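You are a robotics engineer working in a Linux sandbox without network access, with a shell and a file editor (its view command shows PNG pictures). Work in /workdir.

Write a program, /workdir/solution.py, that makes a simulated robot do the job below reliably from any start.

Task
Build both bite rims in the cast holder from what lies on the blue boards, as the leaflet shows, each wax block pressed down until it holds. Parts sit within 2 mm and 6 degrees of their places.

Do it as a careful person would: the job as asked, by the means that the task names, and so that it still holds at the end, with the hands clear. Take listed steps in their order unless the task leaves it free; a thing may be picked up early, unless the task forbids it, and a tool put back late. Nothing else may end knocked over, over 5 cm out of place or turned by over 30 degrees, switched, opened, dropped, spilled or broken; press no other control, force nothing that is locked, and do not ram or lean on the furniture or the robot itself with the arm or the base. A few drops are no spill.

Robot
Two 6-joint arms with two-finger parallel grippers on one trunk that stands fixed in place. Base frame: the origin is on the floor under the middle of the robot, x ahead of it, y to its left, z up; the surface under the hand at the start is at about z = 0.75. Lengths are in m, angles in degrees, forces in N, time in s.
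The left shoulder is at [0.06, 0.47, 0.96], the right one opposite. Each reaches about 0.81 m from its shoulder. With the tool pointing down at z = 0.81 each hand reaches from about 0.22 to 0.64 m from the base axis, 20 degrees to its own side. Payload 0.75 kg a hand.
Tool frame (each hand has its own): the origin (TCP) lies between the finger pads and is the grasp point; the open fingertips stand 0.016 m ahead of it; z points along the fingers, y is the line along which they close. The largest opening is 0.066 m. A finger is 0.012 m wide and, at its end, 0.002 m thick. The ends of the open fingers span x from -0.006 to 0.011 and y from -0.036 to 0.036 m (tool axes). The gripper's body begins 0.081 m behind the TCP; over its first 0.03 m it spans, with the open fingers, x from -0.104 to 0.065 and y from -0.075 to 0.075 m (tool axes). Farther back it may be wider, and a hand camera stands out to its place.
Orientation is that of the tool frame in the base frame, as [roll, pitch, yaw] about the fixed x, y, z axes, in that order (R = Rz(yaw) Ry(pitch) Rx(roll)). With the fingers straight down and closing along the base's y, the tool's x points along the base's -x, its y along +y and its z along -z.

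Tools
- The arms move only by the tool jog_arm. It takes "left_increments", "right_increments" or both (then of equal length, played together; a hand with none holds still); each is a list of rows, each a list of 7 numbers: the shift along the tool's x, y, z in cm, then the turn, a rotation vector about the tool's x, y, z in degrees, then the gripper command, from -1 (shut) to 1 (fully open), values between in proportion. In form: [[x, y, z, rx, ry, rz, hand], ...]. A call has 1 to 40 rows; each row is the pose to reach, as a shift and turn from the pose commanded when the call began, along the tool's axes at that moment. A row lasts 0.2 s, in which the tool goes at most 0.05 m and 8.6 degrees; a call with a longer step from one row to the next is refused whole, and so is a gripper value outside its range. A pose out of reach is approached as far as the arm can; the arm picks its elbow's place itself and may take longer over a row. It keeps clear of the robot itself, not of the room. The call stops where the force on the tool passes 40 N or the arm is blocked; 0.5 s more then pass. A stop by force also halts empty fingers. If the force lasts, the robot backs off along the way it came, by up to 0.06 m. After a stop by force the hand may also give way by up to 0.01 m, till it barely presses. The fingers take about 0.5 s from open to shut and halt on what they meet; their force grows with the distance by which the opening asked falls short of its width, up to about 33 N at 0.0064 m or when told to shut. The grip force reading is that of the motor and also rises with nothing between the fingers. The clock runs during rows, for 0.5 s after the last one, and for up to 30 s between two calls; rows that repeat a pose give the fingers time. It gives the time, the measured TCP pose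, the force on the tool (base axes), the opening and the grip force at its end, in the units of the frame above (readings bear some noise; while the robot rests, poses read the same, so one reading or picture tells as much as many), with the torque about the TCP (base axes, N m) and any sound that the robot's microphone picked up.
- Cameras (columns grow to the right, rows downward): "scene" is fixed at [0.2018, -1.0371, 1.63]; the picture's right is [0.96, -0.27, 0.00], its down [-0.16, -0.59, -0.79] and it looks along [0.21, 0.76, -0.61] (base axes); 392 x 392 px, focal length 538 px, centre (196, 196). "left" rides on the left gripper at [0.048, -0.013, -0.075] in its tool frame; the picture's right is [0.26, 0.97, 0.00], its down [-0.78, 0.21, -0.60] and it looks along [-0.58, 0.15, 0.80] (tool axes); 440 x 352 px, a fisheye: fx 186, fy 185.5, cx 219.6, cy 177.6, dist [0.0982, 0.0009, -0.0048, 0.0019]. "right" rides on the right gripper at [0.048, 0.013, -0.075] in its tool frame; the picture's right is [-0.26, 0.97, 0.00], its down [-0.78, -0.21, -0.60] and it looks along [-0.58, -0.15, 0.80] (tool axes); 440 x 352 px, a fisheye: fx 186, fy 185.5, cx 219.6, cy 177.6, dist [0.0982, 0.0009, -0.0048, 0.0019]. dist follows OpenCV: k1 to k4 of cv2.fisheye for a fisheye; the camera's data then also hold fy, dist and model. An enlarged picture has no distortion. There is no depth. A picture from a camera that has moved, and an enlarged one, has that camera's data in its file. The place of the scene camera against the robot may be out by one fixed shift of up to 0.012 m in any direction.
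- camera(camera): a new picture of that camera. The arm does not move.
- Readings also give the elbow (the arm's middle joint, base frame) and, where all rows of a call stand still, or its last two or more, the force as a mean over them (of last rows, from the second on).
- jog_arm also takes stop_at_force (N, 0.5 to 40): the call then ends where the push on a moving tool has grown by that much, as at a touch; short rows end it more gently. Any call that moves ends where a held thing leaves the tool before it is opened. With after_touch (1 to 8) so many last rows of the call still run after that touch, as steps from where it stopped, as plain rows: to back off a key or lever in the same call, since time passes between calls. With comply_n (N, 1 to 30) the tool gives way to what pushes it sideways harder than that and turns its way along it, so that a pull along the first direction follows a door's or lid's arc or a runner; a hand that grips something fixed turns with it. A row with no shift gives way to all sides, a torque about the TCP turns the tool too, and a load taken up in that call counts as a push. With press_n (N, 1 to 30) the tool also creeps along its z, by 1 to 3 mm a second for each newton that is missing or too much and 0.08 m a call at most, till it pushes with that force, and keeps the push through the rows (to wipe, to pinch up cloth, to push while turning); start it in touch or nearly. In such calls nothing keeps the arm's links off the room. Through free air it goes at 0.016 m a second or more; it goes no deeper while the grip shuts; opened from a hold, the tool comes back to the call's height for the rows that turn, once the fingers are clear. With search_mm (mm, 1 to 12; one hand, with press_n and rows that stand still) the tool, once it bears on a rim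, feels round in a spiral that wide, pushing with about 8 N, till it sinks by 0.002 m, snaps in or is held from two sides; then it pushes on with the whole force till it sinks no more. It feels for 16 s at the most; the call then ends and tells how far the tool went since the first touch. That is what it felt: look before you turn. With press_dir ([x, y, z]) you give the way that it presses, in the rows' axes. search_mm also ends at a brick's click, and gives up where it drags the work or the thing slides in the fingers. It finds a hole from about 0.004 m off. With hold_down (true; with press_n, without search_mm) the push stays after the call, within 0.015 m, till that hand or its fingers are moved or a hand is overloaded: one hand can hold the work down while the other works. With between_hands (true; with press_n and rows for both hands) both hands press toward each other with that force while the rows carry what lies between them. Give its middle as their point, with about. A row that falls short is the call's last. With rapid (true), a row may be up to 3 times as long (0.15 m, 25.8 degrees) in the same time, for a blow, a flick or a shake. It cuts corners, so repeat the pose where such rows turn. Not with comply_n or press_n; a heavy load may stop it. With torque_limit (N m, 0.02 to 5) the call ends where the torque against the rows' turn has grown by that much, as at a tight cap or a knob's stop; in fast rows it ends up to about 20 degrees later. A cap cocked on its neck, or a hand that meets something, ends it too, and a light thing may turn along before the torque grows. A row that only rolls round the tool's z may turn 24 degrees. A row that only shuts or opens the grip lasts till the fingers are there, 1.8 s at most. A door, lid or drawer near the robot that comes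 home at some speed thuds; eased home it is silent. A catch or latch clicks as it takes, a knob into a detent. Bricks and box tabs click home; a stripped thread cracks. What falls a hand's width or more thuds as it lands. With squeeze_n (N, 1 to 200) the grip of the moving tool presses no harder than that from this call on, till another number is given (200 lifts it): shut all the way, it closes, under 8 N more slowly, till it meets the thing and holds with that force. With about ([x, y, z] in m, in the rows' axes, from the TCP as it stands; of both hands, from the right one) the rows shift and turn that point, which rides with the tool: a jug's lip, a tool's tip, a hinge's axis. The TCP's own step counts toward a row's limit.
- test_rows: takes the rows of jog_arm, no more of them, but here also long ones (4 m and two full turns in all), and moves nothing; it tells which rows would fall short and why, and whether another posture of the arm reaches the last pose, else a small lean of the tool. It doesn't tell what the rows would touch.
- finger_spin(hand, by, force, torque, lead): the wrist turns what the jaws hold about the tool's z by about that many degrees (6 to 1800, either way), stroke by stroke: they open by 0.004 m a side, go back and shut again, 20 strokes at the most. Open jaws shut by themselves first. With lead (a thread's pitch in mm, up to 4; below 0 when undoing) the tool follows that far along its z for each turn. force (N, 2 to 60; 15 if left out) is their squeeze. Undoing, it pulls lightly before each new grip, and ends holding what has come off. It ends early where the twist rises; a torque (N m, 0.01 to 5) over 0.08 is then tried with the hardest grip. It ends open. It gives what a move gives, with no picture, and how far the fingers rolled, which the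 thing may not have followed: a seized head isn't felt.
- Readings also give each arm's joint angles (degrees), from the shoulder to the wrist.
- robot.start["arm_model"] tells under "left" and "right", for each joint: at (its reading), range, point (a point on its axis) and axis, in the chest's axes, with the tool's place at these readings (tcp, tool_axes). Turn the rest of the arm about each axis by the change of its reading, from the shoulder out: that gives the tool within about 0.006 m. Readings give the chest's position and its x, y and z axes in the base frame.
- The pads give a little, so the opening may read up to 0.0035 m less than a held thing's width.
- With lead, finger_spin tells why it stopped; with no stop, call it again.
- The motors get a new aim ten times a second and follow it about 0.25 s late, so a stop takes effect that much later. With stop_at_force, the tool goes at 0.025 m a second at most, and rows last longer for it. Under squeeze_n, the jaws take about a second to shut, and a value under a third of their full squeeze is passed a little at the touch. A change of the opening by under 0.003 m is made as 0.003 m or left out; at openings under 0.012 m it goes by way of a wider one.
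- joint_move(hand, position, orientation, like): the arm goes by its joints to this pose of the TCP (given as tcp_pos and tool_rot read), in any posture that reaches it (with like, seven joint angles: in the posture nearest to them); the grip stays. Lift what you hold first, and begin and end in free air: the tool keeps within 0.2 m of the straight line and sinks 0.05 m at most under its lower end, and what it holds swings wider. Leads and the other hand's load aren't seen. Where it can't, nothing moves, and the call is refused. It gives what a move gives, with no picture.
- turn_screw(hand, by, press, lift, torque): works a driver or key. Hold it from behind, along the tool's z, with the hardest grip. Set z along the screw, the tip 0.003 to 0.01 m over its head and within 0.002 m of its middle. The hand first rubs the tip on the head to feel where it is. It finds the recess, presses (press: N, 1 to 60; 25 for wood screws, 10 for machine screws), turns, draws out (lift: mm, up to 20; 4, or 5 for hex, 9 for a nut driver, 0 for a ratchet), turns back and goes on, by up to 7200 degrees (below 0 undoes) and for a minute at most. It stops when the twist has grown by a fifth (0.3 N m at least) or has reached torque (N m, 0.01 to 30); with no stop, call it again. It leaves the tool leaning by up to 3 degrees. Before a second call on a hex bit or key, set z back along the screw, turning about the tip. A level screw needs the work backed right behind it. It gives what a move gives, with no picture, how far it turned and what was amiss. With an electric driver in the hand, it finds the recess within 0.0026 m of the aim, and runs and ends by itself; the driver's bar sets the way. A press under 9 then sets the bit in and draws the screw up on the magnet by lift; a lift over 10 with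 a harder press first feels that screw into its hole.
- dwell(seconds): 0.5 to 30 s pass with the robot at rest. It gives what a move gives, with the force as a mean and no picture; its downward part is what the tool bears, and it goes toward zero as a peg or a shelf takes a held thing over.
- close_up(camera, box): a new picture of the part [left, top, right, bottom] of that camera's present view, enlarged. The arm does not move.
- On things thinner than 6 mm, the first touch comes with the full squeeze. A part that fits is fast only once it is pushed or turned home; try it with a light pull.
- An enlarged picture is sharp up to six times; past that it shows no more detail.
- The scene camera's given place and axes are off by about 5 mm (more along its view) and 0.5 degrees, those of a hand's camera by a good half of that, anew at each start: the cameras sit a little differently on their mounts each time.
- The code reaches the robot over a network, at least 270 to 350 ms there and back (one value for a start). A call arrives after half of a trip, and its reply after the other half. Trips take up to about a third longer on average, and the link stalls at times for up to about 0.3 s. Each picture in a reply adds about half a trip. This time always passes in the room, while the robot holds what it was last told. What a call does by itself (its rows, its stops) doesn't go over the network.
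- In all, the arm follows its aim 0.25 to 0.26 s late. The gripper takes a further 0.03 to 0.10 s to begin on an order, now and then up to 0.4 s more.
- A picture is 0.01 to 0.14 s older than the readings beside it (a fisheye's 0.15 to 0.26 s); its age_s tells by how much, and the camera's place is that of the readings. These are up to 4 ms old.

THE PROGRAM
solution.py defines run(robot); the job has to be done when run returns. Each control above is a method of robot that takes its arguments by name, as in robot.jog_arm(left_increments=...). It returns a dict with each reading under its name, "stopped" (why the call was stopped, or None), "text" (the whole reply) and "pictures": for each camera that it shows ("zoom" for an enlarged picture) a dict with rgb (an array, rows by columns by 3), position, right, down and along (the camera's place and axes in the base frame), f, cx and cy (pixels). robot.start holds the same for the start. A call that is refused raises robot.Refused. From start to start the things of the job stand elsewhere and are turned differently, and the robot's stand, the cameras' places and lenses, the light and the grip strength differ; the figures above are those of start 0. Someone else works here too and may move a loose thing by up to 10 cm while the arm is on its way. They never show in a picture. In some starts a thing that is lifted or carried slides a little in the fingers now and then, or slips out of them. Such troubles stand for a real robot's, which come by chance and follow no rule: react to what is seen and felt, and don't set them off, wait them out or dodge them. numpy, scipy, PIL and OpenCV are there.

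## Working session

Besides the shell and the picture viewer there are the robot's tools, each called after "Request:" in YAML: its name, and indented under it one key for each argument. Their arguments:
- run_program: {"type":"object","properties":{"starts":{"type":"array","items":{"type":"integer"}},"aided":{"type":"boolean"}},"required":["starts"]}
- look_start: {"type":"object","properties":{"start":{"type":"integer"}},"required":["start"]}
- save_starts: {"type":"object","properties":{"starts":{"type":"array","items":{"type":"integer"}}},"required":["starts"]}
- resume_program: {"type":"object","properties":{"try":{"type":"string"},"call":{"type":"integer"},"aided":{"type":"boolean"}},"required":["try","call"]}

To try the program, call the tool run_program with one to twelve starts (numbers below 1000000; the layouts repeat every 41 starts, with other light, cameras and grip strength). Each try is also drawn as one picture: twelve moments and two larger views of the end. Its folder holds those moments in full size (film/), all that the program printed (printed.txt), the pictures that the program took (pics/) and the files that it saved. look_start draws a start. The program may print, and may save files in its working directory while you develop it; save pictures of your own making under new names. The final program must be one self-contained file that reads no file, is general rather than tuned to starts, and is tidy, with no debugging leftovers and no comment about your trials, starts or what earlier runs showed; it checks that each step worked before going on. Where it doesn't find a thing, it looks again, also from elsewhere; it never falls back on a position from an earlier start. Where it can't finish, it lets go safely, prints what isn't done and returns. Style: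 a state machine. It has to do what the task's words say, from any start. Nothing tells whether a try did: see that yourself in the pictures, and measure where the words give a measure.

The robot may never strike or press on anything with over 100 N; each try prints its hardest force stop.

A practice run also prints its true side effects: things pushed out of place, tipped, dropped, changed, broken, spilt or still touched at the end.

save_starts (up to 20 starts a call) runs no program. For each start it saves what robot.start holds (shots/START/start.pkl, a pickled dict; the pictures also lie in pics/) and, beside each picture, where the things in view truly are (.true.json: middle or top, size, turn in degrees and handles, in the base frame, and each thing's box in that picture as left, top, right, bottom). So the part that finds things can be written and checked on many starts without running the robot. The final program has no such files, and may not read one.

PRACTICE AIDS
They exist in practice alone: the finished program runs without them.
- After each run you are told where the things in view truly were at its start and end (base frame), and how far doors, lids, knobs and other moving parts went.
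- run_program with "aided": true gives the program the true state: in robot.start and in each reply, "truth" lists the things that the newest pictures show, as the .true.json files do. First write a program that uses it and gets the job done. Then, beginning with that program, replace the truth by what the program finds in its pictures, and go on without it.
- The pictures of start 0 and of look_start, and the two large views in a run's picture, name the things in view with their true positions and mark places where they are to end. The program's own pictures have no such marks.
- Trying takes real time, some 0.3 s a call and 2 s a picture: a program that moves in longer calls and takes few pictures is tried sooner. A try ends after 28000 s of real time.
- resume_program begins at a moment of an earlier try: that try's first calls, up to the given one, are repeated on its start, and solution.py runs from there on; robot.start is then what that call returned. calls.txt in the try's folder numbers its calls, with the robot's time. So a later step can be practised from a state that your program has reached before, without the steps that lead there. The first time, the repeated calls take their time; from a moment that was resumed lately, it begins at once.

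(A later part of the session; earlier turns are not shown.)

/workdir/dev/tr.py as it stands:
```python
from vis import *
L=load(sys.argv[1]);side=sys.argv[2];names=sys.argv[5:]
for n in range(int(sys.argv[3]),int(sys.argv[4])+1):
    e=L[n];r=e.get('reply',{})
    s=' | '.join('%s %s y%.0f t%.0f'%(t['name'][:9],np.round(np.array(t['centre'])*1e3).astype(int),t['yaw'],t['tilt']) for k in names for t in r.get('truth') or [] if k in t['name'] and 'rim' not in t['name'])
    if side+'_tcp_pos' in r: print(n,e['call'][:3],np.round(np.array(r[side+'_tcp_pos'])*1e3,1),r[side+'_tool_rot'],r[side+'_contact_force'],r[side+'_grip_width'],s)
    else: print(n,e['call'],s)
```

Request:
run_program:
  starts: [61,62,68,69,83,86,47,91,55,66,71]
  aided: true

```text
start 61: the program ran to its end; ended at 1124 s after 460 calls; force stops 0; side effects: none; picture: runs/024_start61/film.png
truly, at the start (base frame, m): twin cast holder middle [0.532, -0.005, 0.758], turned -15.0 degrees; mint upper jaw cast middle [0.407, 0.277, 0.769], turned -146.0 degrees; upper baseplate middle [0.539, 0.279, 0.763], turned 0.0 degrees; yellow lower jaw cast middle [0.471, -0.22, 0.774], turned 148.0 degrees; lower baseplate middle [0.452, -0.326, 0.763], turned -135.0 degrees; curved wax block middle [0.42, 0.154, 0.756], turned -172.0 degrees; straight red wax block middle [0.569, 0.22, 0.762], turned 66.0 degrees; straight red wax block middle [0.486, 0.392, 0.764], turned -95.0 degrees; straight pink wax block middle [0.57, 0.152, 0.756], turned -96.0 degrees; straight pink wax block middle [0.659, -0.129, 0.756], turned 170.0 degrees; right bite rim board middle [0.459, -0.236, 0.754], turned -93.0 degrees
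truly, at the end (base frame, m): twin cast holder middle [0.508, -0.02, 0.758], turned -21.0 degrees; mint upper jaw cast middle [0.467, -0.002, 0.773], turned -21.0 degrees; upper baseplate middle [0.467, -0.004, 0.782], turned -21.0 degrees; yellow lower jaw cast middle [0.55, -0.036, 0.778], turned -21.0 degrees; lower baseplate middle [0.551, -0.034, 0.782], turned -20.0 degrees; curved wax block middle [0.463, -0.014, 0.793], turned -20.0 degrees; straight red wax block middle [0.454, 0.017, 0.793], turned -21.0 degrees; straight pink wax block middle [0.535, -0.02, 0.793], turned -20.0 degrees; straight pink wax block middle [0.572, -0.033, 0.793], turned 159.0 degrees; left bite rim board middle [0.463, 0.293, 0.754], turned -85.0 degrees; right bite rim board middle [0.459, -0.236, 0.754], turned -93.0 degrees; kitchen scale tare button middle [0.644, 0.475, 0.769], slid to -0.0 (shut 0.0, open 0.002)
truly, parts that move: kitchen scale tare button slides from 0 (shut) to 2 (open) mm: -0 at the start, -0 to -0 on the way, -0 at the end; top bench drawer unit drawer slides from 0 (shut) to 495 (open) mm: 0 at the start, 0 to 0 on the way, 0 at the end; tooth case lid turns from 0 (shut) to 150 (open) degrees: -0 at the start, -0 to -0 on the way, -0 at the end; articulator upper arm turns from 0 (shut) to 115 (open) degrees: -0 at the start, -0 to -0 on the way, -0 at the end
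Both bite rims are built.
calls 461 cpu 119

start 62: the program ran to its end; ended at 1144 s after 482 calls; force stops 0; side effects: none; picture: runs/024_start62/film.png
truly, at the start (base frame, m): twin cast holder middle [0.587, 0.075, 0.758], turned -90.0 degrees; mint upper jaw cast middle [0.523, 0.427, 0.769], turned 63.0 degrees; upper baseplate middle [0.452, 0.036, 0.755], turned -35.0 degrees; yellow lower jaw cast middle [0.484, -0.138, 0.774], turned -137.0 degrees; lower baseplate middle [0.537, -0.309, 0.759], turned 134.0 degrees; curved wax block middle [0.496, 0.336, 0.764], turned 142.0 degrees; straight red wax block middle [0.512, 0.17, 0.756], turned -91.0 degrees; straight red wax block middle [0.46, 0.113, 0.756], turned -97.0 degrees; straight pink wax block middle [0.575, 0.189, 0.756], turned -75.0 degrees; straight pink wax block middle [0.606, -0.066, 0.755], turned -64.0 degrees; right bite rim board middle [0.526, -0.189, 0.754], turned -84.0 degrees; left bite rim board middle [0.511, 0.341, 0.754], turned -97.0 degrees; brass flame snuffer middle [0.677, 0.242, 0.756], turned -100.0 degrees
truly, at the end (base frame, m): twin cast holder middle [0.554, 0.084, 0.758], turned -106.0 degrees; mint upper jaw cast middle [0.567, 0.127, 0.773], turned -106.0 degrees; upper baseplate middle [0.566, 0.127, 0.782], turned -106.0 degrees; yellow lower jaw cast middle [0.542, 0.041, 0.778], turned -105.0 degrees; lower baseplate middle [0.544, 0.041, 0.782], turned -105.0 degrees; curved wax block middle [0.555, 0.13, 0.793], turned -105.0 degrees; straight red wax block middle [0.586, 0.141, 0.793], turned -109.0 degrees; straight red wax block middle [0.575, 0.104, 0.793], turned -107.0 degrees; straight pink wax block middle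 [0.557, 0.057, 0.793], turned -105.0 degrees; straight pink wax block middle [0.547, 0.02, 0.793], turned -106.0 degrees; left bite rim board middle [0.511, 0.341, 0.754], turned -97.0 degrees; right bite rim board middle [0.526, -0.189, 0.754], turned -84.0 degrees
truly, parts that move: top bench drawer unit drawer slides from 0 (shut) to 495 (open) mm: 0 at the start, 0 to 0 on the way, 0 at the end; tooth case lid turns from 0 (shut) to 150 (open) degrees: -0 at the start, -0 to -0 on the way, -0 at the end; articulator upper arm turns from 0 (shut) to 115 (open) degrees: -0 at the start, -0 to -0 on the way, -0 at the end; kitchen scale tare button slides from 0 (shut) to 2 (open) mm: -0 at the start, -0 to -0 on the way, -0 at the end
Both bite rims are built.
calls 483 cpu 142

start 68: the program ran to its end; ended at 982 s after 426 calls; force stops 0; side effects: none; picture: runs/024_start68/film.png
truly, at the start (base frame, m): twin cast holder middle [0.57, 0.026, 0.758], turned -174.0 degrees; mint upper jaw cast middle [0.515, 0.304, 0.769], turned 132.0 degrees; upper baseplate middle [0.596, 0.175, 0.763], turned 95.0 degrees; yellow lower jaw cast middle [0.6, -0.075, 0.766], turned 85.0 degrees; lower baseplate middle [0.495, -0.273, 0.763], turned -76.0 degrees; curved wax block middle [0.484, 0.155, 0.764], turned 130.0 degrees; straight red wax block middle [0.502, 0.421, 0.756], turned -133.0 degrees; straight red wax block middle [0.436, 0.241, 0.764], turned -71.0 degrees; straight pink wax block middle [0.427, 0.046, 0.756], turned -44.0 degrees; straight pink wax block middle [0.415, -0.222, 0.761], turned 98.0 degrees; left bite rim board middle [0.523, 0.25, 0.754], turned -78.0 degrees; right bite rim board middle [0.525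, -0.246, 0.754], turned -79.0 degrees
truly, at the end (base frame, m): twin cast holder middle [0.642, 0.073, 0.758], turned -179.0 degrees; mint upper jaw cast middle [0.515, 0.304, 0.769], turned 132.0 degrees; upper baseplate middle [0.596, 0.175, 0.763], turned 95.0 degrees; yellow lower jaw cast middle [0.6, -0.075, 0.766], turned 85.0 degrees; lower baseplate middle [0.495, -0.273, 0.763], turned -76.0 degrees; curved wax block middle [0.484, 0.155, 0.764], turned 130.0 degrees; straight red wax block middle [0.502, 0.421, 0.756], turned -133.0 degrees; straight red wax block middle [0.436, 0.241, 0.764], turned -71.0 degrees; straight pink wax block middle [0.427, 0.046, 0.756], turned -44.0 degrees; straight pink wax block middle [0.415, -0.222, 0.761], turned 98.0 degrees; left bite rim board middle [0.523, 0.25, 0.754], turned -78.0 degrees; right bite rim board middle [0.525, -0.246, 0.754], turned -79.0 degrees
truly, parts that move: top bench drawer unit drawer slides from 0 (shut) to 495 (open) mm: 0 at the start, 0 to 0 on the way, 0 at the end; kitchen scale tare button slides from 0 (shut) to 2 (open) mm: -0 at the start, -0 to -0 on the way, -0 at the end; articulator upper arm turns from 0 (shut) to 115 (open) degrees: -0 at the start, -0 to -0 on the way, -0 at the end; tooth case lid turns from 0 (shut) to 150 (open) degrees: -0 at the start, -0 to -0 on the way, -0 at the end
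Setback in adjust: the cast holder is not where it was expected
Setback in approach: no hand can bring the mint cast to its place
Setback in approach: no hand can bring the mint cast to its place
Setback in approach: no hand can bring the mint cast to its place
Setback in approach: no hand can bring the mint cast to its place
Setback in approach: no hand can bring the mint cast to its place
Setback in approach: no hand can bring the mint cast to its place
Setback in approach: no hand can bring the mint cast to its place
Setback in approach: no hand can bring the mint cast to its place
Setback in approach: no hand can bring the mint cast to its place
Setback in approach: no hand can bring the mint cast to its place
Not done: mint cast, upper baseplate, curved block, first red block, second red block, yellow cast, lower baseplate, first pink block, second pink block
calls 427 cpu 73

start 69: the program ran to its end; ended at 1071 s after 452 calls; force stops 0; side effects: none; picture: runs/024_start69/film.png
truly, at the start (base frame, m): twin cast holder middle [0.566, 0.072, 0.758], turned -52.0 degrees; mint upper jaw cast middle [0.416, 0.46, 0.761], turned 120.0 degrees; upper baseplate middle [0.424, 0.293, 0.763], turned -169.0 degrees; yellow lower jaw cast middle [0.596, -0.102, 0.771], turned 93.0 degrees; lower baseplate middle [0.427, 0.111, 0.755], turned -69.0 degrees; curved wax block middle [0.537, 0.451, 0.756], turned -147.0 degrees; straight red wax block middle [0.447, 0.038, 0.756], turned -72.0 degrees; straight red wax block middle [0.533, 0.292, 0.764], turned 83.0 degrees; straight pink wax block middle [0.514, -0.295, 0.756], turned 139.0 degrees; straight pink wax block middle [0.478, -0.185, 0.764], turned 29.0 degrees; left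 bite rim board middle [0.465, 0.3, 0.754], turned -90.0 degrees; right bite rim board middle [0.482, -0.142, 0.754], turned -89.0 degrees; brass flame snuffer middle [0.627, 0.242, 0.756], turned -100.0 degrees; green mixing bowl middle [0.68, 0.41, 0.788], turned -90.0 degrees; plaster mixing spatula middle [0.733, 0.291, 0.755], turned -28.0 degrees
truly, at the end (base frame, m): twin cast holder middle [0.535, 0.091, 0.758], turned -62.0 degrees; mint upper jaw cast middle [0.514, 0.131, 0.773], turned -61.0 degrees; upper baseplate middle [0.513, 0.129, 0.782], turned -60.0 degrees; yellow lower jaw cast middle [0.556, 0.051, 0.778], turned -63.0 degrees; lower baseplate middle [0.558, 0.052, 0.782], turned -64.0 degrees; curved wax block middle [0.503, 0.124, 0.793], turned -61.0 degrees; straight red wax block middle [0.516, 0.154, 0.793], turned -60.0 degrees; straight red wax block middle [0.536, 0.12, 0.793], turned 118.0 degrees; straight pink wax block middle [0.557, 0.073, 0.793], turned 117.0 degrees; straight pink wax block middle [0.574, 0.038, 0.793], turned 118.0 degrees; left bite rim board middle [0.465, 0.3, 0.754], turned -90.0 degrees; green mixing bowl middle [0.68, 0.41, 0.788], turned -90.0 degrees; right bite rim board middle [0.482, -0.142, 0.754], turned -89.0 degrees; mint cast with wax rim middle [0.683, -0.487, 0.766], turned -88.0 degrees
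truly, parts that move: top bench drawer unit drawer slides from 0 (shut) to 495 (open) mm: 0 at the start, 0 to 0 on the way, 0 at the end; tooth case lid turns from 0 (shut) to 150 (open) degrees: -0 at the start, -0 to -0 on the way, -0 at the end; articulator upper arm turns from 0 (shut) to 115 (open) degrees: -0 at the start, -0 to -0 on the way, -0 at the end; kitchen scale tare button slides from 0 (shut) to 2 (open) mm: -0 at the start, -0 to -0 on the way, -0 at the end
Setback in adjust: the left arm was stopped: stopped in row 34 (left hand): the held thing left the tool; the commanded pose is now the measured one
Both bite rims are built.
calls 453 cpu 98

start 83: the program ran to its end; ended at 1100 s after 502 calls; force stops 0; side effects: none; picture: runs/024_start83/film.png
truly, at the start (base frame, m): twin cast holder middle [0.524, 0.006, 0.758], turned 148.0 degrees; mint upper jaw cast middle [0.362, 0.286, 0.769], turned 99.0 degrees; upper baseplate middle [0.362, 0.404, 0.755], turned 12.0 degrees; yellow lower jaw cast middle [0.369, -0.26, 0.774], turned 21.0 degrees; lower baseplate middle [0.487, -0.303, 0.763], turned -118.0 degrees; curved wax block middle [0.475, 0.155, 0.762], turned 41.0 degrees; straight red wax block middle [0.445, 0.402, 0.756], turned 80.0 degrees; straight red wax block middle [0.31, 0.006, 0.756], turned 178.0 degrees; straight pink wax block middle [0.495, -0.105, 0.756], turned -80.0 degrees; straight pink wax block middle [0.374, 0.126, 0.756], turned 68.0 degrees; right bite rim board middle [0.409, -0.238, 0.754], turned -91.0 degrees; left bite rim board middle [0.406, 0.257, 0.754], turned -88.0 degrees; brass flame snuffer middle [0.577, 0.192, 0.756], turned -100.0 degrees; black phone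 middle [0.763, -0.18, 0.829], turned -46.0 degrees; yellow note middle [0.742, -0.332, 1.027], turned -90.0 degrees; plaster mixing spatula middle [0.683, 0.241, 0.755], turned -28.0 degrees
truly, at the end (base frame, m): twin cast holder middle [0.51, -0.006, 0.758], turned 137.0 degrees; mint upper jaw cast middle [0.542, -0.038, 0.773], turned 137.0 degrees; upper baseplate middle [0.544, -0.037, 0.782], turned 136.0 degrees; yellow lower jaw cast middle [0.476, 0.024, 0.778], turned 137.0 degrees; lower baseplate middle [0.474, 0.022, 0.782], turned 136.0 degrees; curved wax block middle [0.551, -0.029, 0.793], turned 135.0 degrees; straight red wax block middle [0.547, -0.061, 0.793], turned -44.0 degrees; straight red wax block middle [0.519, -0.034, 0.793], turned 138.0 degrees; straight pink wax block middle [0.454, 0.03, 0.793], turned -43.0 degrees; straight pink wax block middle [0.483, 0.003, 0.793], turned -43.0 degrees; left bite rim board middle [0.406, 0.258, 0.754], turned -88.0 degrees; right bite rim board middle [0.409, -0.238, 0.754], turned -91.0 degrees; kitchen scale tare button middle [0.594, 0.475, 0.769], slid to -0.0 (shut 0.0, open 0.002); green mixing bowl middle [0.63, 0.36, 0.788], turned -90.0 degrees; mint cast with wax rim middle [0.633, -0.537, 0.766], turned -88.0 degrees; cream note middle [0.735, -0.528, 1.012], turned -90.0 degrees
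truly, parts that move: kitchen scale tare button slides from 0 (shut) to 2 (open) mm: -0 at the start, -0 to -0 on the way, -0 at the end; tooth case lid turns from 0 (shut) to 150 (open) degrees: -0 at the start, -0 to -0 on the way, -0 at the end; top bench drawer unit drawer slides from 0 (shut) to 495 (open) mm: 0 at the start, 0 to 0 on the way, 0 at the end; articulator upper arm turns from 0 (shut) to 115 (open) degrees: -0 at the start, -0 to -0 on the way, -0 at the end; second bench drawer unit drawer slides from 0 (shut) to 495 (open) mm: 0 at the start, 0 to 0 on the way, 0 at the end
Setback in approach: the upper baseplate is not where it was expected
Both bite rims are built.
calls 503 cpu 124

start 86: the program ran to its end; ended at 1168 s after 488 calls; force stops 0; side effects: none; picture: runs/024_start86/film.png
truly, at the start (base frame, m): twin cast holder middle [0.546, -0.086, 0.758], turned 1.0 degrees; mint upper jaw cast middle [0.423, 0.201, 0.769], turned 40.0 degrees; upper baseplate middle [0.442, 0.104, 0.763], turned -109.0 degrees; yellow lower jaw cast middle [0.49, -0.477, 0.766], turned 128.0 degrees; lower baseplate middle [0.551, -0.259, 0.755], turned -30.0 degrees; curved wax block middle [0.336, 0.314, 0.756], turned 150.0 degrees; straight red wax block middle [0.295, 0.26, 0.756], turned 59.0 degrees; straight red wax block middle [0.378, -0.047, 0.756], turned -5.0 degrees; straight pink wax block middle [0.368, -0.116, 0.756], turned 143.0 degrees; straight pink wax block middle [0.55, -0.323, 0.756], turned -29.0 degrees; left bite rim board middle [0.426, 0.149, 0.754], turned -94.0 degrees; right bite rim board middle [0.415, -0.3, 0.754], turned -90.0 degrees; brass flame snuffer middle [0.577, 0.092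, 0.756], turned -100.0 degrees
truly, at the end (base frame, m): twin cast holder middle [0.521, -0.112, 0.758], turned -20.0 degrees; mint upper jaw cast middle [0.48, -0.097, 0.773], turned -20.0 degrees; upper baseplate middle [0.479, -0.098, 0.782], turned -20.0 degrees; yellow lower jaw cast middle [0.563, -0.128, 0.778], turned -20.0 degrees; lower baseplate middle [0.564, -0.125, 0.782], turned -19.0 degrees; curved wax block middle [0.476, -0.109, 0.793], turned -21.0 degrees; straight red wax block middle [0.503, -0.091, 0.793], turned 159.0 degrees; straight red wax block middle [0.466, -0.077, 0.793], turned -20.0 degrees; straight pink wax block middle [0.549, -0.111, 0.793], turned -20.0 degrees; straight pink wax block middle [0.585, -0.124, 0.793], turned -20.0 degrees; right bite rim board middle [0.415, -0.3, 0.754], turned -90.0 degrees; left bite rim board middle [0.427, 0.149, 0.754], turned -94.0 degrees; mint cast with wax rim middle [0.632, -0.638, 0.766], turned -88.0 degrees; green mixing bowl middle [0.63, 0.26, 0.788], turned -90.0 degrees; yellow note middle [0.742, -0.432, 1.027], turned -90.0 degrees; kitchen scale middle [0.68, 0.43, 0.759], turned -90.0 degrees
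truly, parts that move: kitchen scale tare button slides from 0 (shut) to 2 (open) mm: -0 at the start, -0 to -0 on the way, -0 at the end; top bench drawer unit drawer slides from 0 (shut) to 495 (open) mm: 0 at the start, 0 to 0 on the way, 0 at the end; tooth case lid turns from 0 (shut) to 150 (open) degrees: -0 at the start, -0 to -0 on the way, -0 at the end; articulator upper arm turns from 0 (shut) to 115 (open) degrees: -0 at the start, -0 to -0 on the way, -0 at the end
Setback in approach: the upper baseplate is not where it was expected
Setback in set_down: the right arm was stopped: stopped in row 4 (right hand): the held thing left the tool; the commanded pose is now the measured one
Both bite rims are built.
calls 489 cpu 146

start 47: the program ran to its end; ended at 1155 s after 498 calls; force stops 0; side effects: none; picture: runs/024_start47/film.png
truly, at the start (base frame, m): twin cast holder middle [0.535, -0.006, 0.758], turned 156.0 degrees; mint upper jaw cast middle [0.502, 0.433, 0.761], turned -144.0 degrees; upper baseplate middle [0.362, 0.239, 0.763], turned -31.0 degrees; yellow lower jaw cast middle [0.33, -0.045, 0.766], turned -158.0 degrees; lower baseplate middle [0.335, -0.125, 0.762], turned -173.0 degrees; curved wax block middle [0.511, 0.343, 0.761], turned -180.0 degrees; straight red wax block middle [0.332, 0.165, 0.764], turned -76.0 degrees; straight red wax block middle [0.423, 0.26, 0.764], turned -1.0 degrees; straight pink wax block middle [0.322, 0.027, 0.756], turned 120.0 degrees; straight pink wax block middle [0.49, -0.231, 0.764], turned -86.0 degrees; left bite rim board middle [0.418, 0.239, 0.754], turned -85.0 degrees; brass flame snuffer middle [0.577, 0.192, 0.756], turned -100.0 degrees;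 right bite rim board middle [0.408, -0.232, 0.754], turned -93.0 degrees; green mixing bowl middle [0.63, 0.36, 0.788], turned -90.0 degrees; plaster mixing spatula middle [0.683, 0.241, 0.755], turned -28.0 degrees; kitchen scale tare button middle [0.594, 0.475, 0.769], slid to -0.0 (shut 0.0, open 0.002)
truly, at the end (base frame, m): twin cast holder middle [0.515, -0.037, 0.758], turned 140.0 degrees; mint upper jaw cast middle [0.549, -0.066, 0.773], turned 140.0 degrees; upper baseplate middle [0.549, -0.065, 0.782], turned 141.0 degrees; yellow lower jaw cast middle [0.481, -0.008, 0.778], turned 139.0 degrees; lower baseplate middle [0.479, -0.01, 0.782], turned 140.0 degrees; curved wax block middle [0.556, -0.056, 0.793], turned 140.0 degrees; straight red wax block middle [0.525, -0.064, 0.793], turned -40.0 degrees; straight pink wax block middle [0.488, -0.029, 0.793], turned 140.0 degrees; straight pink wax block middle [0.458, -0.003, 0.793], turned -40.0 degrees; right bite rim board middle [0.408, -0.232, 0.754], turned -93.0 degrees; left bite rim board middle [0.418, 0.238, 0.754], turned -85.0 degrees; kitchen scale tare button middle [0.594, 0.475, 0.769], slid to -0.0 (shut 0.0, open 0.002); green mixing bowl middle [0.63, 0.36, 0.788], turned -90.0 degrees; mint cast with wax rim middle [0.632, -0.538, 0.766], turned -88.0 degrees; cream note middle [0.735, -0.528, 1.012], turned -90.0 degrees; beige note middle [0.743, -0.447, 1.012], turned -90.0 degrees
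truly, parts that move: kitchen scale tare button slides from 0 (shut) to 2 (open) mm: -0 at the start, -0 to -0 on the way, -0 at the end; top bench drawer unit drawer slides from 0 (shut) to 495 (open) mm: 0 at the start, 0 to 0 on the way, 0 at the end; articulator upper arm turns from 0 (shut) to 115 (open) degrees: -0 at the start, -0 to -0 on the way, -0 at the end
Setback in carry: the right arm was stopped: stopped in row 7 (right hand): the held thing left the tool; the commanded pose is now the measured one
Setback in align: the curved block has slid in the fingers
Setback in grasp: the right arm was stopped: stopped in row 5 (right hand): the held thing left the tool; the commanded pose is now the measured one
Both bite rims are built.
calls 499 cpu 137

start 91: the program ran to its end; ended at 1062 s after 454 calls; force stops 0; side effects: none; picture: runs/024_start91/film.png
truly, at the start (base frame, m): twin cast holder middle [0.522, 0.054, 0.758], turned 157.0 degrees; mint upper jaw cast middle [0.357, 0.473, 0.761], turned 0.0 degrees; upper baseplate middle [0.483, 0.484, 0.755], turned 128.0 degrees; yellow lower jaw cast middle [0.331, -0.107, 0.773], turned 19.0 degrees; lower baseplate middle [0.393, -0.305, 0.761], turned -167.0 degrees; curved wax block middle [0.376, 0.235, 0.764], turned 146.0 degrees; straight red wax block middle [0.377, 0.025, 0.756], turned 80.0 degrees; straight red wax block middle [0.31, 0.208, 0.76], turned 100.0 degrees; straight pink wax block middle [0.349, 0.117, 0.756], turned -124.0 degrees; straight pink wax block middle [0.512, -0.137, 0.764], turned -148.0 degrees; left bite rim board middle [0.415, 0.3, 0.754], turned -90.0 degrees; right bite rim board middle [0.43, -0.2, 0.754], turned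 -91.0 degrees; brass flame snuffer middle [0.577, 0.242, 0.756], turned -100.0 degrees; green mixing bowl middle [0.63, 0.41, 0.788], turned -90.0 degrees; plaster mixing spatula middle [0.683, 0.291, 0.755], turned -28.0 degrees; top bench drawer unit drawer middle [0.549, 0.4, 0.636], slid to 0.0 (shut 0.0, open 0.495)
truly, at the end (base frame, m): twin cast holder middle [0.503, 0.068, 0.758], turned 161.0 degrees; mint upper jaw cast middle [0.546, 0.052, 0.773], turned 161.0 degrees; upper baseplate middle [0.546, 0.054, 0.782], turned 163.0 degrees; yellow lower jaw cast middle [0.46, 0.083, 0.778], turned 161.0 degrees; lower baseplate middle [0.459, 0.08, 0.782], turned 161.0 degrees; curved wax block middle [0.549, 0.064, 0.793], turned 163.0 degrees; straight red wax block middle [0.523, 0.045, 0.793], turned 161.0 degrees; straight red wax block middle [0.56, 0.033, 0.793], turned 162.0 degrees; straight pink wax block middle [0.475, 0.066, 0.793], turned -19.0 degrees; straight pink wax block middle [0.438, 0.079, 0.793], turned 160.0 degrees; left bite rim board middle [0.415, 0.3, 0.754], turned -90.0 degrees; right bite rim board middle [0.43, -0.2, 0.754], turned -92.0 degrees; green mixing bowl middle [0.63, 0.41, 0.788], turned -90.0 degrees; mint cast with wax rim middle [0.633, -0.487, 0.766], turned -88.0 degrees; brass flame snuffer middle [0.577, 0.242, 0.756], turned -100.0 degrees; steel wax spatula middle [0.627, -0.626, 0.754], turned 94.0 degrees
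truly, parts that move: top bench drawer unit drawer slides from 0 (shut) to 495 (open) mm: 0 at the start, 0 to 0 on the way, 0 at the end; kitchen scale tare button slides from 0 (shut) to 2 (open) mm: -0 at the start, -0 to -0 on the way, -0 at the end; tooth case lid turns from 0 (shut) to 150 (open) degrees: -0 at the start, -0 to -0 on the way, -0 at the end; articulator upper arm turns from 0 (shut) to 115 (open) degrees: -0 at the start, -0 to -0 on the way, -0 at the end; second bench drawer unit drawer slides from 0 (shut) to 495 (open) mm: 0 at the start, 0 to 0 on the way, 0 at the end
Setback in adjust: the left arm was stopped: stopped in row 11 (left hand): the held thing left the tool; the commanded pose is now the measured one
Setback in adjust: the left arm was stopped: stopped in row 13 (left hand): the held thing left the tool; the commanded pose is now the measured one
Setback in approach: the upper baseplate is not where it was expected
Both bite rims are built.
calls 455 cpu 116

start 55: the program ran to its end; ended at 1147 s after 501 calls; force stops 0; side effects: none; picture: runs/024_start55/film.png
truly, at the start (base frame, m): twin cast holder middle [0.542, 0.06, 0.758], turned 155.0 degrees; mint upper jaw cast middle [0.497, 0.416, 0.769], turned 7.0 degrees; upper baseplate middle [0.464, 0.28, 0.763], turned 59.0 degrees; yellow lower jaw cast middle [0.404, -0.1, 0.774], turned -57.0 degrees; lower baseplate middle [0.545, -0.218, 0.763], turned 113.0 degrees; curved wax block middle [0.35, 0.012, 0.756], turned 59.0 degrees; straight red wax block middle [0.387, 0.313, 0.764], turned 169.0 degrees; straight red wax block middle [0.404, 0.072, 0.756], turned 122.0 degrees; straight pink wax block middle [0.331, -0.195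, 0.756], turned -71.0 degrees; straight pink wax block middle [0.464, -0.316, 0.756], turned -43.0 degrees; right bite rim board middle [0.463, -0.146, 0.754], turned -92.0 degrees; left bite rim board middle [0.443, 0.323, 0.754], turned -91.0 degrees; brass flame snuffer middle [0.577, 0.242, 0.756], turned -100.0 degrees; yellow note middle [0.742, -0.282, 1.027], turned -90.0 degrees; white plastic dish middle [0.755, -0.264, 1.067], turned -90.0 degrees
truly, at the end (base frame, m): twin cast holder middle [0.531, 0.058, 0.758], turned 145.0 degrees; mint upper jaw cast middle [0.567, 0.032, 0.773], turned 144.0 degrees; upper baseplate middle [0.567, 0.033, 0.782], turned 144.0 degrees; yellow lower jaw cast middle [0.494, 0.084, 0.778], turned 145.0 degrees; lower baseplate middle [0.492, 0.082, 0.782], turned 144.0 degrees; curved wax block middle [0.574, 0.042, 0.793], turned 144.0 degrees; straight red wax block middle [0.574, 0.01, 0.793], turned 146.0 degrees; straight red wax block middle [0.543, 0.032, 0.793], turned 145.0 degrees; straight pink wax block middle [0.503, 0.064, 0.793], turned -36.0 degrees; straight pink wax block middle [0.472, 0.086, 0.793], turned -36.0 degrees; left bite rim board middle [0.443, 0.323, 0.754], turned -91.0 degrees; kitchen scale tare button middle [0.594, 0.525, 0.769], slid to -0.0 (shut 0.0, open 0.002); green mixing bowl middle [0.63, 0.41, 0.788], turned -90.0 degrees; mint cast with wax rim middle [0.632, -0.488, 0.766], turned -88.0 degrees; brass flame snuffer middle [0.577, 0.242, 0.756], turned -100.0 degrees; steel wax spatula middle [0.627, -0.626, 0.754], turned 94.0 degrees
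truly, parts that move: kitchen scale tare button slides from 0 (shut) to 2 (open) mm: -0 at the start, -0 to -0 on the way, -0 at the end; top bench drawer unit drawer slides from 0 (shut) to 495 (open) mm: 0 at the start, 0 to 0 on the way, 0 at the end; articulator upper arm turns from 0 (shut) to 115 (open) degrees: -0 at the start, -0 to -0 on the way, -0 at the end; second bench drawer unit drawer slides from 0 (shut) to 495 (open) mm: 0 at the start, 0 to 0 on the way, 0 at the end; tooth case lid turns from 0 (shut) to 150 (open) degrees: -0 at the start, -0 to -0 on the way, -0 at the end
Both bite rims are built.
calls 502 cpu 129

start 66: the program ran to its end; ended at 913 s after 414 calls; force stops 0; side effects: none; picture: runs/024_start66/film.png
truly, at the start (base frame, m): twin cast holder middle [0.474, 0.057, 0.758], turned -14.0 degrees; mint upper jaw cast middle [0.313, 0.203, 0.769], turned -133.0 degrees; upper baseplate middle [0.428, 0.271, 0.763], turned 64.0 degrees; yellow lower jaw cast middle [0.45, -0.261, 0.771], turned 89.0 degrees; lower baseplate middle [0.342, -0.198, 0.763], turned -32.0 degrees; curved wax block middle [0.4, 0.468, 0.756], turned -138.0 degrees; straight red wax block middle [0.429, 0.202, 0.764], turned 22.0 degrees; straight red wax block middle [0.295, -0.006, 0.756], turned 14.0 degrees; straight pink wax block middle [0.34, 0.084, 0.756], turned -122.0 degrees; straight pink wax block middle [0.418, -0.037, 0.761], turned 147.0 degrees; right bite rim board middle [0.365, -0.143, 0.754], turned -92.0 degrees; left bite rim board middle [0.369, 0.267, 0.754], turned -101.0 degrees; brass flame snuffer middle [0.527, 0.242, 0.756], turned -100.0 degrees
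truly, at the end (base frame, m): twin cast holder middle [0.462, 0.07, 0.758], turned 0.0 degrees; mint upper jaw cast middle [0.417, 0.07, 0.773], turned 1.0 degrees; upper baseplate middle [0.417, 0.069, 0.782], turned 1.0 degrees; yellow lower jaw cast middle [0.506, 0.071, 0.778], turned 0.0 degrees; lower baseplate middle [0.506, 0.074, 0.782], turned -1.0 degrees; curved wax block middle [0.418, 0.058, 0.793], turned 0.0 degrees; straight red wax block middle [0.437, 0.084, 0.793], turned 180.0 degrees; straight red wax block middle [0.398, 0.084, 0.793], turned 1.0 degrees; straight pink wax block middle [0.487, 0.082, 0.793], turned -2.0 degrees; straight pink wax block middle [0.526, 0.082, 0.793], turned 0.0 degrees; left bite rim board middle [0.369, 0.267, 0.754], turned -101.0 degrees; kitchen scale tare button middle [0.544, 0.525, 0.769], slid to -0.0 (shut 0.0, open 0.002); green mixing bowl middle [0.58, 0.41, 0.788], turned -90.0 degrees; mint cast with wax rim middle [0.582, -0.488, 0.766], turned -88.0 degrees; cream note middle [0.685, -0.478, 1.012], turned -90.0 degrees; beige note middle [0.693, -0.397, 1.012], turned -90.0 degrees
truly, parts that move: kitchen scale tare button slides from 0 (shut) to 2 (open) mm: -0 at the start, -0 to -0 on the way, -0 at the end; top bench drawer unit drawer slides from 0 (shut) to 495 (open) mm: 0 at the start, 0 to 0 on the way, 0 at the end; tooth case lid turns from 0 (shut) to 150 (open) degrees: -0 at the start, -0 to -0 on the way, -0 at the end; tooth case lid turns from 0 (shut) to 150 (open) degrees: -0 at the start, -0 to -0 on the way, -0 at the end; tooth case lid turns from 0 (shut) to 150 (open) degrees: -0 at the start, -0 to -0 on the way, -0 at the end; articulator upper arm turns from 0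 (shut) to 115 (open) degrees: -0 at the start, -0 to -0 on the way, -0 at the end; second bench drawer unit drawer slides from 0 (shut) to 495 (open) mm: 0 at the start, 0 to 0 on the way, 0 at the end
Both bite rims are built.
calls 415 cpu 99

start 71: the program ran to its end; ended at 1006 s after 407 calls; force stops 0; side effects: none; picture: runs/024_start71/film.png
truly, at the start (base frame, m): twin cast holder middle [0.511, -0.037, 0.758], turned 4.0 degrees; mint upper jaw cast middle [0.328, 0.19, 0.769], turned -43.0 degrees; upper baseplate middle [0.326, -0.072, 0.755], turned 160.0 degrees; yellow lower jaw cast middle [0.546, -0.188, 0.774], turned 52.0 degrees; lower baseplate middle [0.504, -0.358, 0.759], turned -14.0 degrees; curved wax block middle [0.424, 0.262, 0.76], turned 180.0 degrees; straight red wax block middle [0.356, 0.328, 0.756], turned -95.0 degrees; straight red wax block middle [0.328, 0.015, 0.756], turned 63.0 degrees; straight pink wax block middle [0.358, -0.189, 0.756], turned -81.0 degrees; straight pink wax block middle [0.525, -0.253, 0.764], turned 177.0 degrees; right bite rim board middle [0.523, -0.229, 0.754], turned -80.0 degrees; left bite rim board middle [0.415, 0.15, 0.754], turned -90.0 degrees; yellow note middle [0.742, -0.432, 1.027], turned -90.0 degrees; white plastic dish middle [0.755, -0.414, 1.067], turned -90.0 degrees; brass flame snuffer middle [0.577, 0.092, 0.756], turned -100.0 degrees; black phone middle [0.763, -0.28, 0.829], turned -46.0 degrees
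truly, at the end (base frame, m): twin cast holder middle [0.489, -0.059, 0.758], turned -14.0 degrees; mint upper jaw cast middle [0.445, -0.048, 0.773], turned -14.0 degrees; upper baseplate middle [0.445, -0.05, 0.782], turned -14.0 degrees; yellow lower jaw cast middle [0.532, -0.069, 0.778], turned -14.0 degrees; lower baseplate middle [0.532, -0.067, 0.782], turned -14.0 degrees; curved wax block middle [0.442, -0.061, 0.793], turned -13.0 degrees; straight red wax block middle [0.43, -0.031, 0.793], turned -14.0 degrees; straight red wax block middle [0.468, -0.04, 0.793], turned 166.0 degrees; straight pink wax block middle [0.516, -0.054, 0.793], turned 164.0 degrees; straight pink wax block middle [0.553, -0.064, 0.793], turned 165.0 degrees; right bite rim board middle [0.523, -0.23, 0.754], turned -80.0 degrees; left bite rim board middle [0.415, 0.15, 0.754], turned -90.0 degrees; mint cast with wax rim middle [0.633, -0.637, 0.766], turned -88.0 degrees; green mixing bowl middle [0.63, 0.26, 0.788], turned -90.0 degrees; yellow note middle [0.742, -0.432, 1.027], turned -90.0 degrees; kitchen scale middle [0.68, 0.43, 0.759], turned -90.0 degrees
truly, parts that move: kitchen scale tare button slides from 0 (shut) to 2 (open) mm: -0 at the start, -0 to -0 on the way, -0 at the end; tooth case lid turns from 0 (shut) to 150 (open) degrees: -0 at the start, -0 to -0 on the way, -0 at the end; tooth case lid turns from 0 (shut) to 150 (open) degrees: -0 at the start, -0 to -0 on the way, -0 at the end; tooth case lid turns from 0 (shut) to 150 (open) degrees: -0 at the start, -0 to -0 on the way, -0 at the end; top bench drawer unit drawer slides from 0 (shut) to 495 (open) mm: 0 at the start, 0 to 0 on the way, 0 at the end; articulator upper arm turns from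 0 (shut) to 115 (open) degrees: -0 at the start, -0 to -0 on the way, -0 at the end
Both bite rims are built.
calls 408 cpu 107
```

```bash
cd /workdir/runs; grep -v found 024_start68/trace.txt | cut -c1-260 | head -30; cd ../dev; export OMP_NUM_THREADS=1; python tr.py 024_start68 left 88 106 holder | cut -c1-200; for s in 61 62 69 83 86 47 91 55 66 71; do echo == $s; grep -A6 "adjust effort.*('" ../runs/024_start$s/trace.txt | grep "adjust\|grip 0\|!!" | cut -c1-250; grep "adjust effort.*None" ../runs/024_start$s/trace.txt | cut -c1-200; done
```

```text
  37  101 calibrated [ 1.9  1.3  1.3  1.5  1.9  1.0  2.2  1.6  1.9  2.1] err[-0.2  3.7  0.0] yaw -0.3 tilt 0.0/0.0
  95  207   adjust effort 248 ('left', array([-68.2, -19.7,  15.4]), 'lean -40', 'to', array([-20.0,  34.6,   0.0,   0.0,   0.0,  18.0]), 'effort 15 obs 0') now [ 0.0  0.0  0.0  0.0  0.0  0.0] err[-0.2  3.7  0.0] yaw -0.3 tilt 0.0/0.0
  97  218     obs *-8 s [14]  err[-72.2 -43.3   0.0] yaw  4.7 tilt 0.0/0.0
  97  218   XX observe the cast holder is not where it was expected
  99  222 done recover mint cast [ 514.6  309.4  771.3]
 102  225 done review mint cast [ 514.6  309.4  771.3]
 102  225   adjust effort 300 None now [70.6 48.7  0.0  0.0  0.0 -5.0] err[-1.6  5.5  0.0] yaw -0.3 tilt 0.0/0.0
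 102  225   XX best_hold no hand can bring the mint cast to its place
 104  232 done recover mint cast [ 514.6  309.4  771.3]
 107  235 done search mint cast [ 516.3  308.0  773.7]
 107  235   adjust effort 300 None now [70.6 48.7  0.0  0.0  0.0 -5.0] err[-1.6  5.5  0.0] yaw -0.3 tilt 0.0/0.0
 107  235   XX best_hold no hand can bring the mint cast to its place
 109  242 done recover mint cast [ 516.3  308.0  773.7]
 112  244 done search mint cast [ 516.3  308.1  773.6]
 112  244   adjust effort 300 None now [70.6 48.7  0.0  0.0  0.0 -5.0] err[-1.6  5.5  0.0] yaw -0.3 tilt 0.0/0.0
 112  244   XX best_hold no hand can bring the mint cast to its place
 114  250 done recover mint cast [ 516.3  308.1  773.6]
 117  252 done search mint cast [ 516.4  307.9  773.8]
 117  252   adjust effort 300 None now [70.6 48.7  0.0  0.0  0.0 -5.0] err[-1.6  5.5  0.0] yaw -0.3 tilt 0.0/0.0
 117  252   XX best_hold no hand can bring the mint cast to its place
 119  258 done recover mint cast [ 516.4  307.9  773.8]
 128  275 done search mint cast None
 167  363   adjust effort 300 None now [70.6 48.7  0.0  0.0  0.0 -5.0] err[-1.6  5.5  0.0] yaw -0.3 tilt 0.0/0.0
 167  363   XX best_hold no hand can bring the mint cast to its place
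 169  369 done recover mint cast [ 514.5  310.0  773.1]
 179  393 done search mint cast None
 218  482   adjust effort 300 None now [70.6 48.7  0.0  0.0  0.0 -5.0] err[-1.6  5.5  0.0] yaw -0.3 tilt 0.0/0.0
 218  482   XX best_hold no hand can bring the mint cast to its place
 220  488 done recover mint cast [ 514.3  309.6  771.1]
 230  512 done search mint cast None
88 close_up twin cast [570  26 758] y-174 t0
89 close_up twin cast [570  26 758] y-174 t0
90 jog [426.6 476.5 925.1] [-178.8, -1.0, -177.1] [13.2, 0.4, -0.5] 0.066 twin cast [570  26 758] y-174 t0
91 close_up twin cast [570  26 758] y-174 t0
92 close_up twin cast [570  26 758] y-174 t0
93 jog [266.1 475.  927. ] [-178.9, -0.1, -175.5] [-1.8, 0.2, 3.9] 0.066 twin cast [570  26 758] y-174 t0
94 close_up twin cast [570  26 758] y-174 t0
95 close_up twin cast [570  26 758] y-174 t0
96 jog [634.   62.9 803.5] [-178.1, 39.5, 140.0] [12.8, -7.5, -2.4] 0.017 twin cast [642  73 758] y-179 t0
97 close_up twin cast [642  73 758] y-179 t0
98 jog [633.6  62.4 858.8] [-178.1, 39.9, 139.8] [9.9, -5.8, -1.6] 0.017 twin cast [642  73 758] y-179 t0
99 joi [632.3  63.8 851.9] [-178.4, 39.1, 139.5] [2.9, -0.8, 4.7] 0.017 twin cast [642  73 758] y-179 t0
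100 jog [537.1  65.1 869.8] [-178.9, 24.3, 140.8] [-10.4, 8.9, -3.5] 0.066 twin cast [642  73 758] y-179 t0
101 camera twin cast [642  73 758] y-179 t0
102 close_up twin cast [642  73 758] y-179 t0
103 jog [538.   64.9 881.1] [-179.0, 24.7, 140.7] [1.5, 0.6, -2.2] 0.066 twin cast [642  73 758] y-179 t0
104 joi [537.1  65.5 876.6] [-179.0, 24.1, 140.7] [0.4, -1.1, 3.3] 0.066 twin cast [642  73 758] y-179 t0
105 jog [514.2 309.5 907.8] [-179.0, -0.7, 161.9] [-10.5, 3.7, -3.6] 0.066 twin cast [642  73 758] y-179 t0
106 close_up twin cast [642  73 758] y-179 t0
== 61
 287  662   adjust effort 69 ('right', array([ 13.4,  14.6,  15.4]), 'lean 40', 'to', array([-40.0,  -0.0,   0.0,   0.0,   0.0,  -6.0]), 'effort 7 obs 0') now [ 0.5  0.5 -0.1 -0.1  0.0  0.1] err[ 0.7  2.3 -0.1] yaw  0.4 tilt 0.1/0.0
 291  672     grip 0.0 -> 3.0
 107  216   adjust effort 9 None now [ 0.0  0.0  0.0  0.0  0.0  0.0] err[ 0.1  1.9  0.0] yaw  0.3 tilt 0.0/0.0
 307  720   adjust effort 21 None now [-23.3 -14.3  -0.2   0.0   0.2  -6.2] err[ 0.8  2.5 -0.2] yaw  0.1 tilt 0.2/0.0
 323  763   adjust effort 20 None now [-23.3 -14.3   0.0   0.0   0.0  -6.2] err[ 0.8  2.5  0.0] yaw  0.1 tilt 0.0/0.0
== 62
 283  586   adjust effort 185 ('left', array([ 13.4,  14.6,  15.4]), 'lean 40', 'to', array([-40.0,   0.0,   0.0,   0.0,   0.0, -18.0]), 'effort 6 obs 0') now [ 0.8 -0.4  0.7 -0.1  0.1  0.2] err[ 0.3  2.1  0.7] yaw  0.3 tilt 0.1/0.0
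 292  604     grip 0.0 -> 3.1
 103  205   adjust effort 11 None now [ 0.0  0.0  0.0  0.0  0.0  0.0] err[-0.5  2.4  0.0] yaw  0.1 tilt 0.0/0.0
 304  638   adjust effort 7 None now [-32.8   9.2  -0.1   0.1   0.1 -15.9] err[-0.4  2.6 -0.1] yaw  0.3 tilt 0.1/0.0
 320  679   adjust effort 6 None now [-32.8   9.2   0.0   0.0   0.0 -15.9] err[-0.4  2.6  0.0] yaw  0.3 tilt 0.0/0.0
== 69
  94  197   adjust effort 70 ('left', array([-76.6,  14.0,  13.0]), 'lean 8', 'to', array([-34.6,  20.0,   0.0,   0.0,   0.0, -12.0]), 'effort 3 obs 0') now [ 0.0  0.0  0.0  0.0  0.0  0.0] err[-1.6 -1.7  0.0] yaw -0.1 tilt 0.0/0.0
 101  218     grip 0.0 -> 3.1
 107  231   adjust effort 4 None now [-24.1  20.2   0.0   0.0   0.0  -4.8] err[-1.8 -1.5  0.0] yaw  0.0 tilt 0.0/0.0
 239  522   adjust effort 34 ('left', array([ 46.2,  31.6,  14.9]), 'lean -32', 'to', array([-40.0,   0.0,   0.0,   0.0,   0.0, -18.0]), 'effort 14 obs 0') now [-23.4  19.7   0.5  -0.1   0.1  -4.6] err[-1.0 -2.0  0.5] yaw  0.3 tilt 0.1/0.0
 244  537     grip 0.0 -> 3.1
 245  544    !! stopped in row 34 (left hand): the held thing left the tool; the commanded pose is now the measured one
 245  544   XX adjust the left arm was stopped: stopped in row 34 (left hand): the held thing left the tool; the commanded pose is now the measured one
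 276  613   adjust effort 87 ('left', array([ 46.1, -30.4,  14.3]), 'lean -24', 'to', array([-40.0,   0.0,   0.0,   0.0,   0.0, -18.0]), 'effort 20 obs 0') now [-24.3  20.2   0.0   0.0   0.0  -4.8] err[-1.9 -1.5  0.0] yaw  0.0 tilt 0.0/0.0
 283  641     grip 0.0 -> 3.1
 107  231   adjust effort 4 None now [-24.1  20.2   0.0   0.0   0.0  -4.8] err[-1.8 -1.5  0.0] yaw  0.0 tilt 0.0/0.0
 253  558   adjust effort 34 None now [-24.3  20.2  -0.2   0.0   0.1  -4.8] err[-1.9 -1.5 -0.2] yaw  0.0 tilt 0.1/0.0
 291  656   adjust effort 38 None now [-31.1  18.3  -0.2  -0.0   0.1 -10.2] err[-1.7 -2.4 -0.2] yaw -0.4 tilt 0.1/0.0
 310  710   adjust effort 39 None now [-31.1  18.3   0.0   0.0   0.0 -10.2] err[-1.8 -2.4  0.0] yaw -0.4 tilt 0.0/0.0
== 83
 107  203   adjust effort 30 ('right', array([-13.4,  12.3,  14.3]), 'lean -24', 'to', array([-17.3, -10.0,   0.0,   0.0,   0.0, -12.0]), 'effort 12 obs 0') now [ 0.0  0.0  0.0  0.0  0.0  0.0] err[-2.3  1.0  0.0] yaw -0.5 tilt 0.0/0.0
 113  222     grip 0.0 -> 3.0
 119  232   adjust effort 12 None now [-13.3 -11.3   0.0   0.0   0.0 -10.7] err[-1.6  1.7  0.0] yaw -0.3 tilt 0.0/0.0
 119  232   adjust effort 12 None now [-13.3 -11.3   0.0   0.0   0.0 -10.7] err[-1.6  1.7  0.0] yaw -0.3 tilt 0.0/0.0
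 137  274   adjust effort 12 None now [-13.3 -11.3   0.0   0.0   0.0 -10.7] err[-1.6  1.7  0.0] yaw -0.3 tilt 0.0/0.0
 349  762   adjust effort 8 None now [-13.8 -11.7   0.1  -0.3   0.1 -11.0] err[-2.1  1.4  0.1] yaw -0.5 tilt 0.3/0.0
== 86
 313  751   adjust effort 186 ('right', array([ 46.1, -30.4,  14.3]), 'lean 24', 'to', array([-34.6, -20.0,   0.0,   0.0,   0.0, -18.0]), 'effort 2 obs 0') now [ 0.2  0.6 -0.0 -0.0 -0.0  0.3] err[-0.5  1.8 -0.0] yaw  0.7 tilt 0.0/0.0
 318  771     grip 0.0 -> 3.1
 327  801   adjust effort 15 None now [-24.4 -26.5   0.2  -0.2  -0.0 -21.7] err[-0.1  0.8  0.2] yaw -0.3 tilt 0.2/0.0
 100  203   adjust effort 4 None now [ 0.0  0.0  0.0  0.0  0.0  0.0] err[-0.7  1.2  0.0] yaw  0.5 tilt 0.0/0.0
 117  244   adjust effort 4 None now [ 0.0  0.0  0.0  0.0  0.0  0.0] err[-0.7  1.2  0.0] yaw  0.5 tilt 0.0/0.0
 327  801   adjust effort 15 None now [-24.4 -26.5   0.2  -0.2  -0.0 -21.7] err[-0.1  0.8  0.2] yaw -0.3 tilt 0.2/0.0
 345  843   adjust effort 15 None now [-24.4 -26.5   0.0   0.0   0.0 -21.7] err[-0.1  0.8  0.0] yaw -0.3 tilt 0.0/0.0
== 47
 103  197   adjust effort 49 ('right', array([-23.4, -21.4,  15.4]), 'lean 40', 'to', array([-20.0, -34.6,   0.0,   0.0,   0.0, -18.0]), 'effort 11 obs 0') now [ 0.0  0.0  0.0  0.0  0.0  0.0] err[ 0.0 -2.0  0.0] yaw  0.5 tilt 0.0/0.0
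 111  223     grip 0.0 -> 3.2
 117  240   adjust effort 12 None now [-20.1 -31.2   0.0   0.0   0.0 -16.7] err[-0.0 -2.2  0.0] yaw -0.3 tilt 0.0/0.0
 117  240   adjust effort 12 None now [-20.1 -31.2   0.0   0.0   0.0 -16.7] err[-0.0 -2.2  0.0] yaw -0.3 tilt 0.0/0.0
 133  281   adjust effort 12 None now [-20.1 -31.2   0.0   0.0   0.0 -16.7] err[-0.0 -2.2  0.0] yaw -0.3 tilt 0.0/0.0
 156  338   adjust effort 12 None now [-20.1 -31.2   0.0   0.0   0.0 -16.7] err[-0.0 -2.2  0.0] yaw -0.3 tilt 0.0/0.0
 174  377   adjust effort 12 None now [-20.1 -31.2   0.0   0.0   0.0 -16.7] err[-0.0 -2.2  0.0] yaw -0.3 tilt 0.0/0.0
 387  934   adjust effort 7 None now [-20.5 -30.8  -0.2  -0.3   0.2 -16.7] err[-0.4 -1.7 -0.2] yaw -0.2 tilt 0.4/0.0
== 91
 104  202   adjust effort 65 ('left', array([-46.2,  31.6,  14.9]), 'lean 32', 'to', array([-34.6,  20.0,   0.0,   0.0,   0.0,  18.0]), 'effort 10 obs 0') now [ 0.0  0.0  0.0  0.0  0.0  0.0] err[-0.9 -0.1  0.0] yaw  0.8 tilt 0.0/0.0
 109  223     grip 0.0 -> 3.1
 110  226    !! stopped in row 11 (left hand): the held thing left the tool; the commanded pose is now the measured one
 110  226   XX adjust the left arm was stopped: stopped in row 11 (left hand): the held thing left the tool; the commanded pose is now the measured one
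 116  240   adjust effort 64 ('left', array([-46.1,  31.6,  14.3]), 'lean -24', 'to', array([-34.6, -20.0,   0.0,   0.0,   0.0, -18.0]), 'effort 16 obs 0') now [-19.9  17.3   0.0   0.0   0.0   5.2] err[-0.8 -0.8  0.0] yaw  0.0 tilt 0.0/0.0
 124  258     grip 0.0 -> 3.2
 125  262    !! stopped in row 13 (left hand): the held thing left the tool; the commanded pose is now the measured one
 125  262   XX adjust the left arm was stopped: stopped in row 13 (left hand): the held thing left the tool; the commanded pose is now the measured one
 131  270   adjust effort 58 None now [-18.9  13.7   0.0   0.0   0.0   3.5] err[-0.8 -0.4  0.0] yaw  0.3 tilt 0.0/0.0
 297  658   adjust effort 0 None now [-18.4  14.0  -0.2  -0.3  -0.1   3.1] err[-0.3  0.0 -0.2] yaw -0.1 tilt 0.3/0.0
== 55
 109  213   adjust effort 59 ('left', array([-46.2,  31.6,  14.9]), 'lean -32', 'to', array([-17.3, -10.0,   0.0,   0.0,   0.0, -18.0]), 'effort 24 obs 0') now [ 0.0  0.0  0.0  0.0  0.0  0.0] err[-2.0  2.0  0.0] yaw  0.2 tilt 0.0/0.0
 115  231     grip 0.0 -> 3.0
 121  242   adjust effort 36 None now [-10.8  -2.2   0.0   0.0   0.0 -10.3] err[-1.9  1.9  0.0] yaw -0.0 tilt 0.0/0.0
 121  242   adjust effort 36 None now [-10.8  -2.2   0.0   0.0   0.0 -10.3] err[-1.9  1.9  0.0] yaw -0.0 tilt 0.0/0.0
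 137  278   adjust effort 36 None now [-10.8  -2.2   0.0   0.0   0.0 -10.3] err[-1.9  1.9  0.0] yaw -0.0 tilt 0.0/0.0
 331  745   adjust effort 8 None now [-11.2  -1.1  -0.0  -0.2   0.1 -10.5] err[-2.2  3.0 -0.0] yaw -0.2 tilt 0.3/0.0
 349  785   adjust effort 8 None now [-11.2  -1.1   0.0   0.0   0.0 -10.5] err[-2.2  2.9  0.0] yaw -0.2 tilt 0.0/0.0
== 66
 227  454   adjust effort 29 ('left', array([ 45.9,  31.6,  13.6]), 'lean 16', 'to', array([-20.0,   0.0,   0.0,   0.0,   0.0,  18.0]), 'effort 1 obs 0') now [ 0.4  0.1  0.3 -0.0  0.0 -0.2] err[-2.7 -4.5  0.3] yaw  0.2 tilt 0.0/0.0
 234  475     grip 0.0 -> 3.1
 106  203   adjust effort 3 None now [ 0.0  0.0  0.0  0.0  0.0  0.0] err[-3.0 -4.6  0.0] yaw  0.4 tilt 0.0/0.0
 242  496   adjust effort 1 None now [-11.5  13.0  -0.2   0.1  -0.1  14.3] err[-2.5 -4.6 -0.2] yaw  0.7 tilt 0.2/0.0
 260  544   adjust effort 1 None now [-11.5  13.0   0.0   0.0   0.0  14.3] err[-2.5 -4.6  0.0] yaw  0.7 tilt 0.0/0.0
== 71
 255  607   adjust effort 184 ('right', array([ 46.1, -30.4,  14.3]), 'lean 24', 'to', array([-34.6, -20.0,   0.0,   0.0,   0.0, -12.0]), 'effort 4 obs 0') now [ 0.5  0.5  0.3  0.0  0.1  0.3] err[ 0.9  3.8  0.3] yaw  1.2 tilt 0.1/0.0
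 260  626     grip 0.0 -> 3.2
 270  657   adjust effort 35 ('right', array([ 13.4,  14.4,  13.6]), 'lean 16', 'to', array([-40.0,  -0.0,   0.0,   0.0,   0.0, -18.0]), 'effort 6 obs 0') now [-22.2 -24.8  -0.4  -0.0   0.0 -17.5] err[ 1.2  3.5 -0.4] yaw  0.4 tilt 0.0/0.0
 275  676     grip 0.0 -> 3.2
 283  694   adjust effort 34 None now [-21.7 -21.5  -0.3  -0.1  -0.1 -18.1] err[ 0.7  3.8 -0.3] yaw  0.7 tilt 0.1/0.0
 102  206   adjust effort 5 None now [ 0.0  0.0  0.0  0.0  0.0  0.0] err[ 0.4  3.3  0.0] yaw  0.9 tilt 0.0/0.0
 283  694   adjust effort 34 None now [-21.7 -21.5  -0.3  -0.1  -0.1 -18.1] err[ 0.7  3.8 -0.3] yaw  0.7 tilt 0.1/0.0
```

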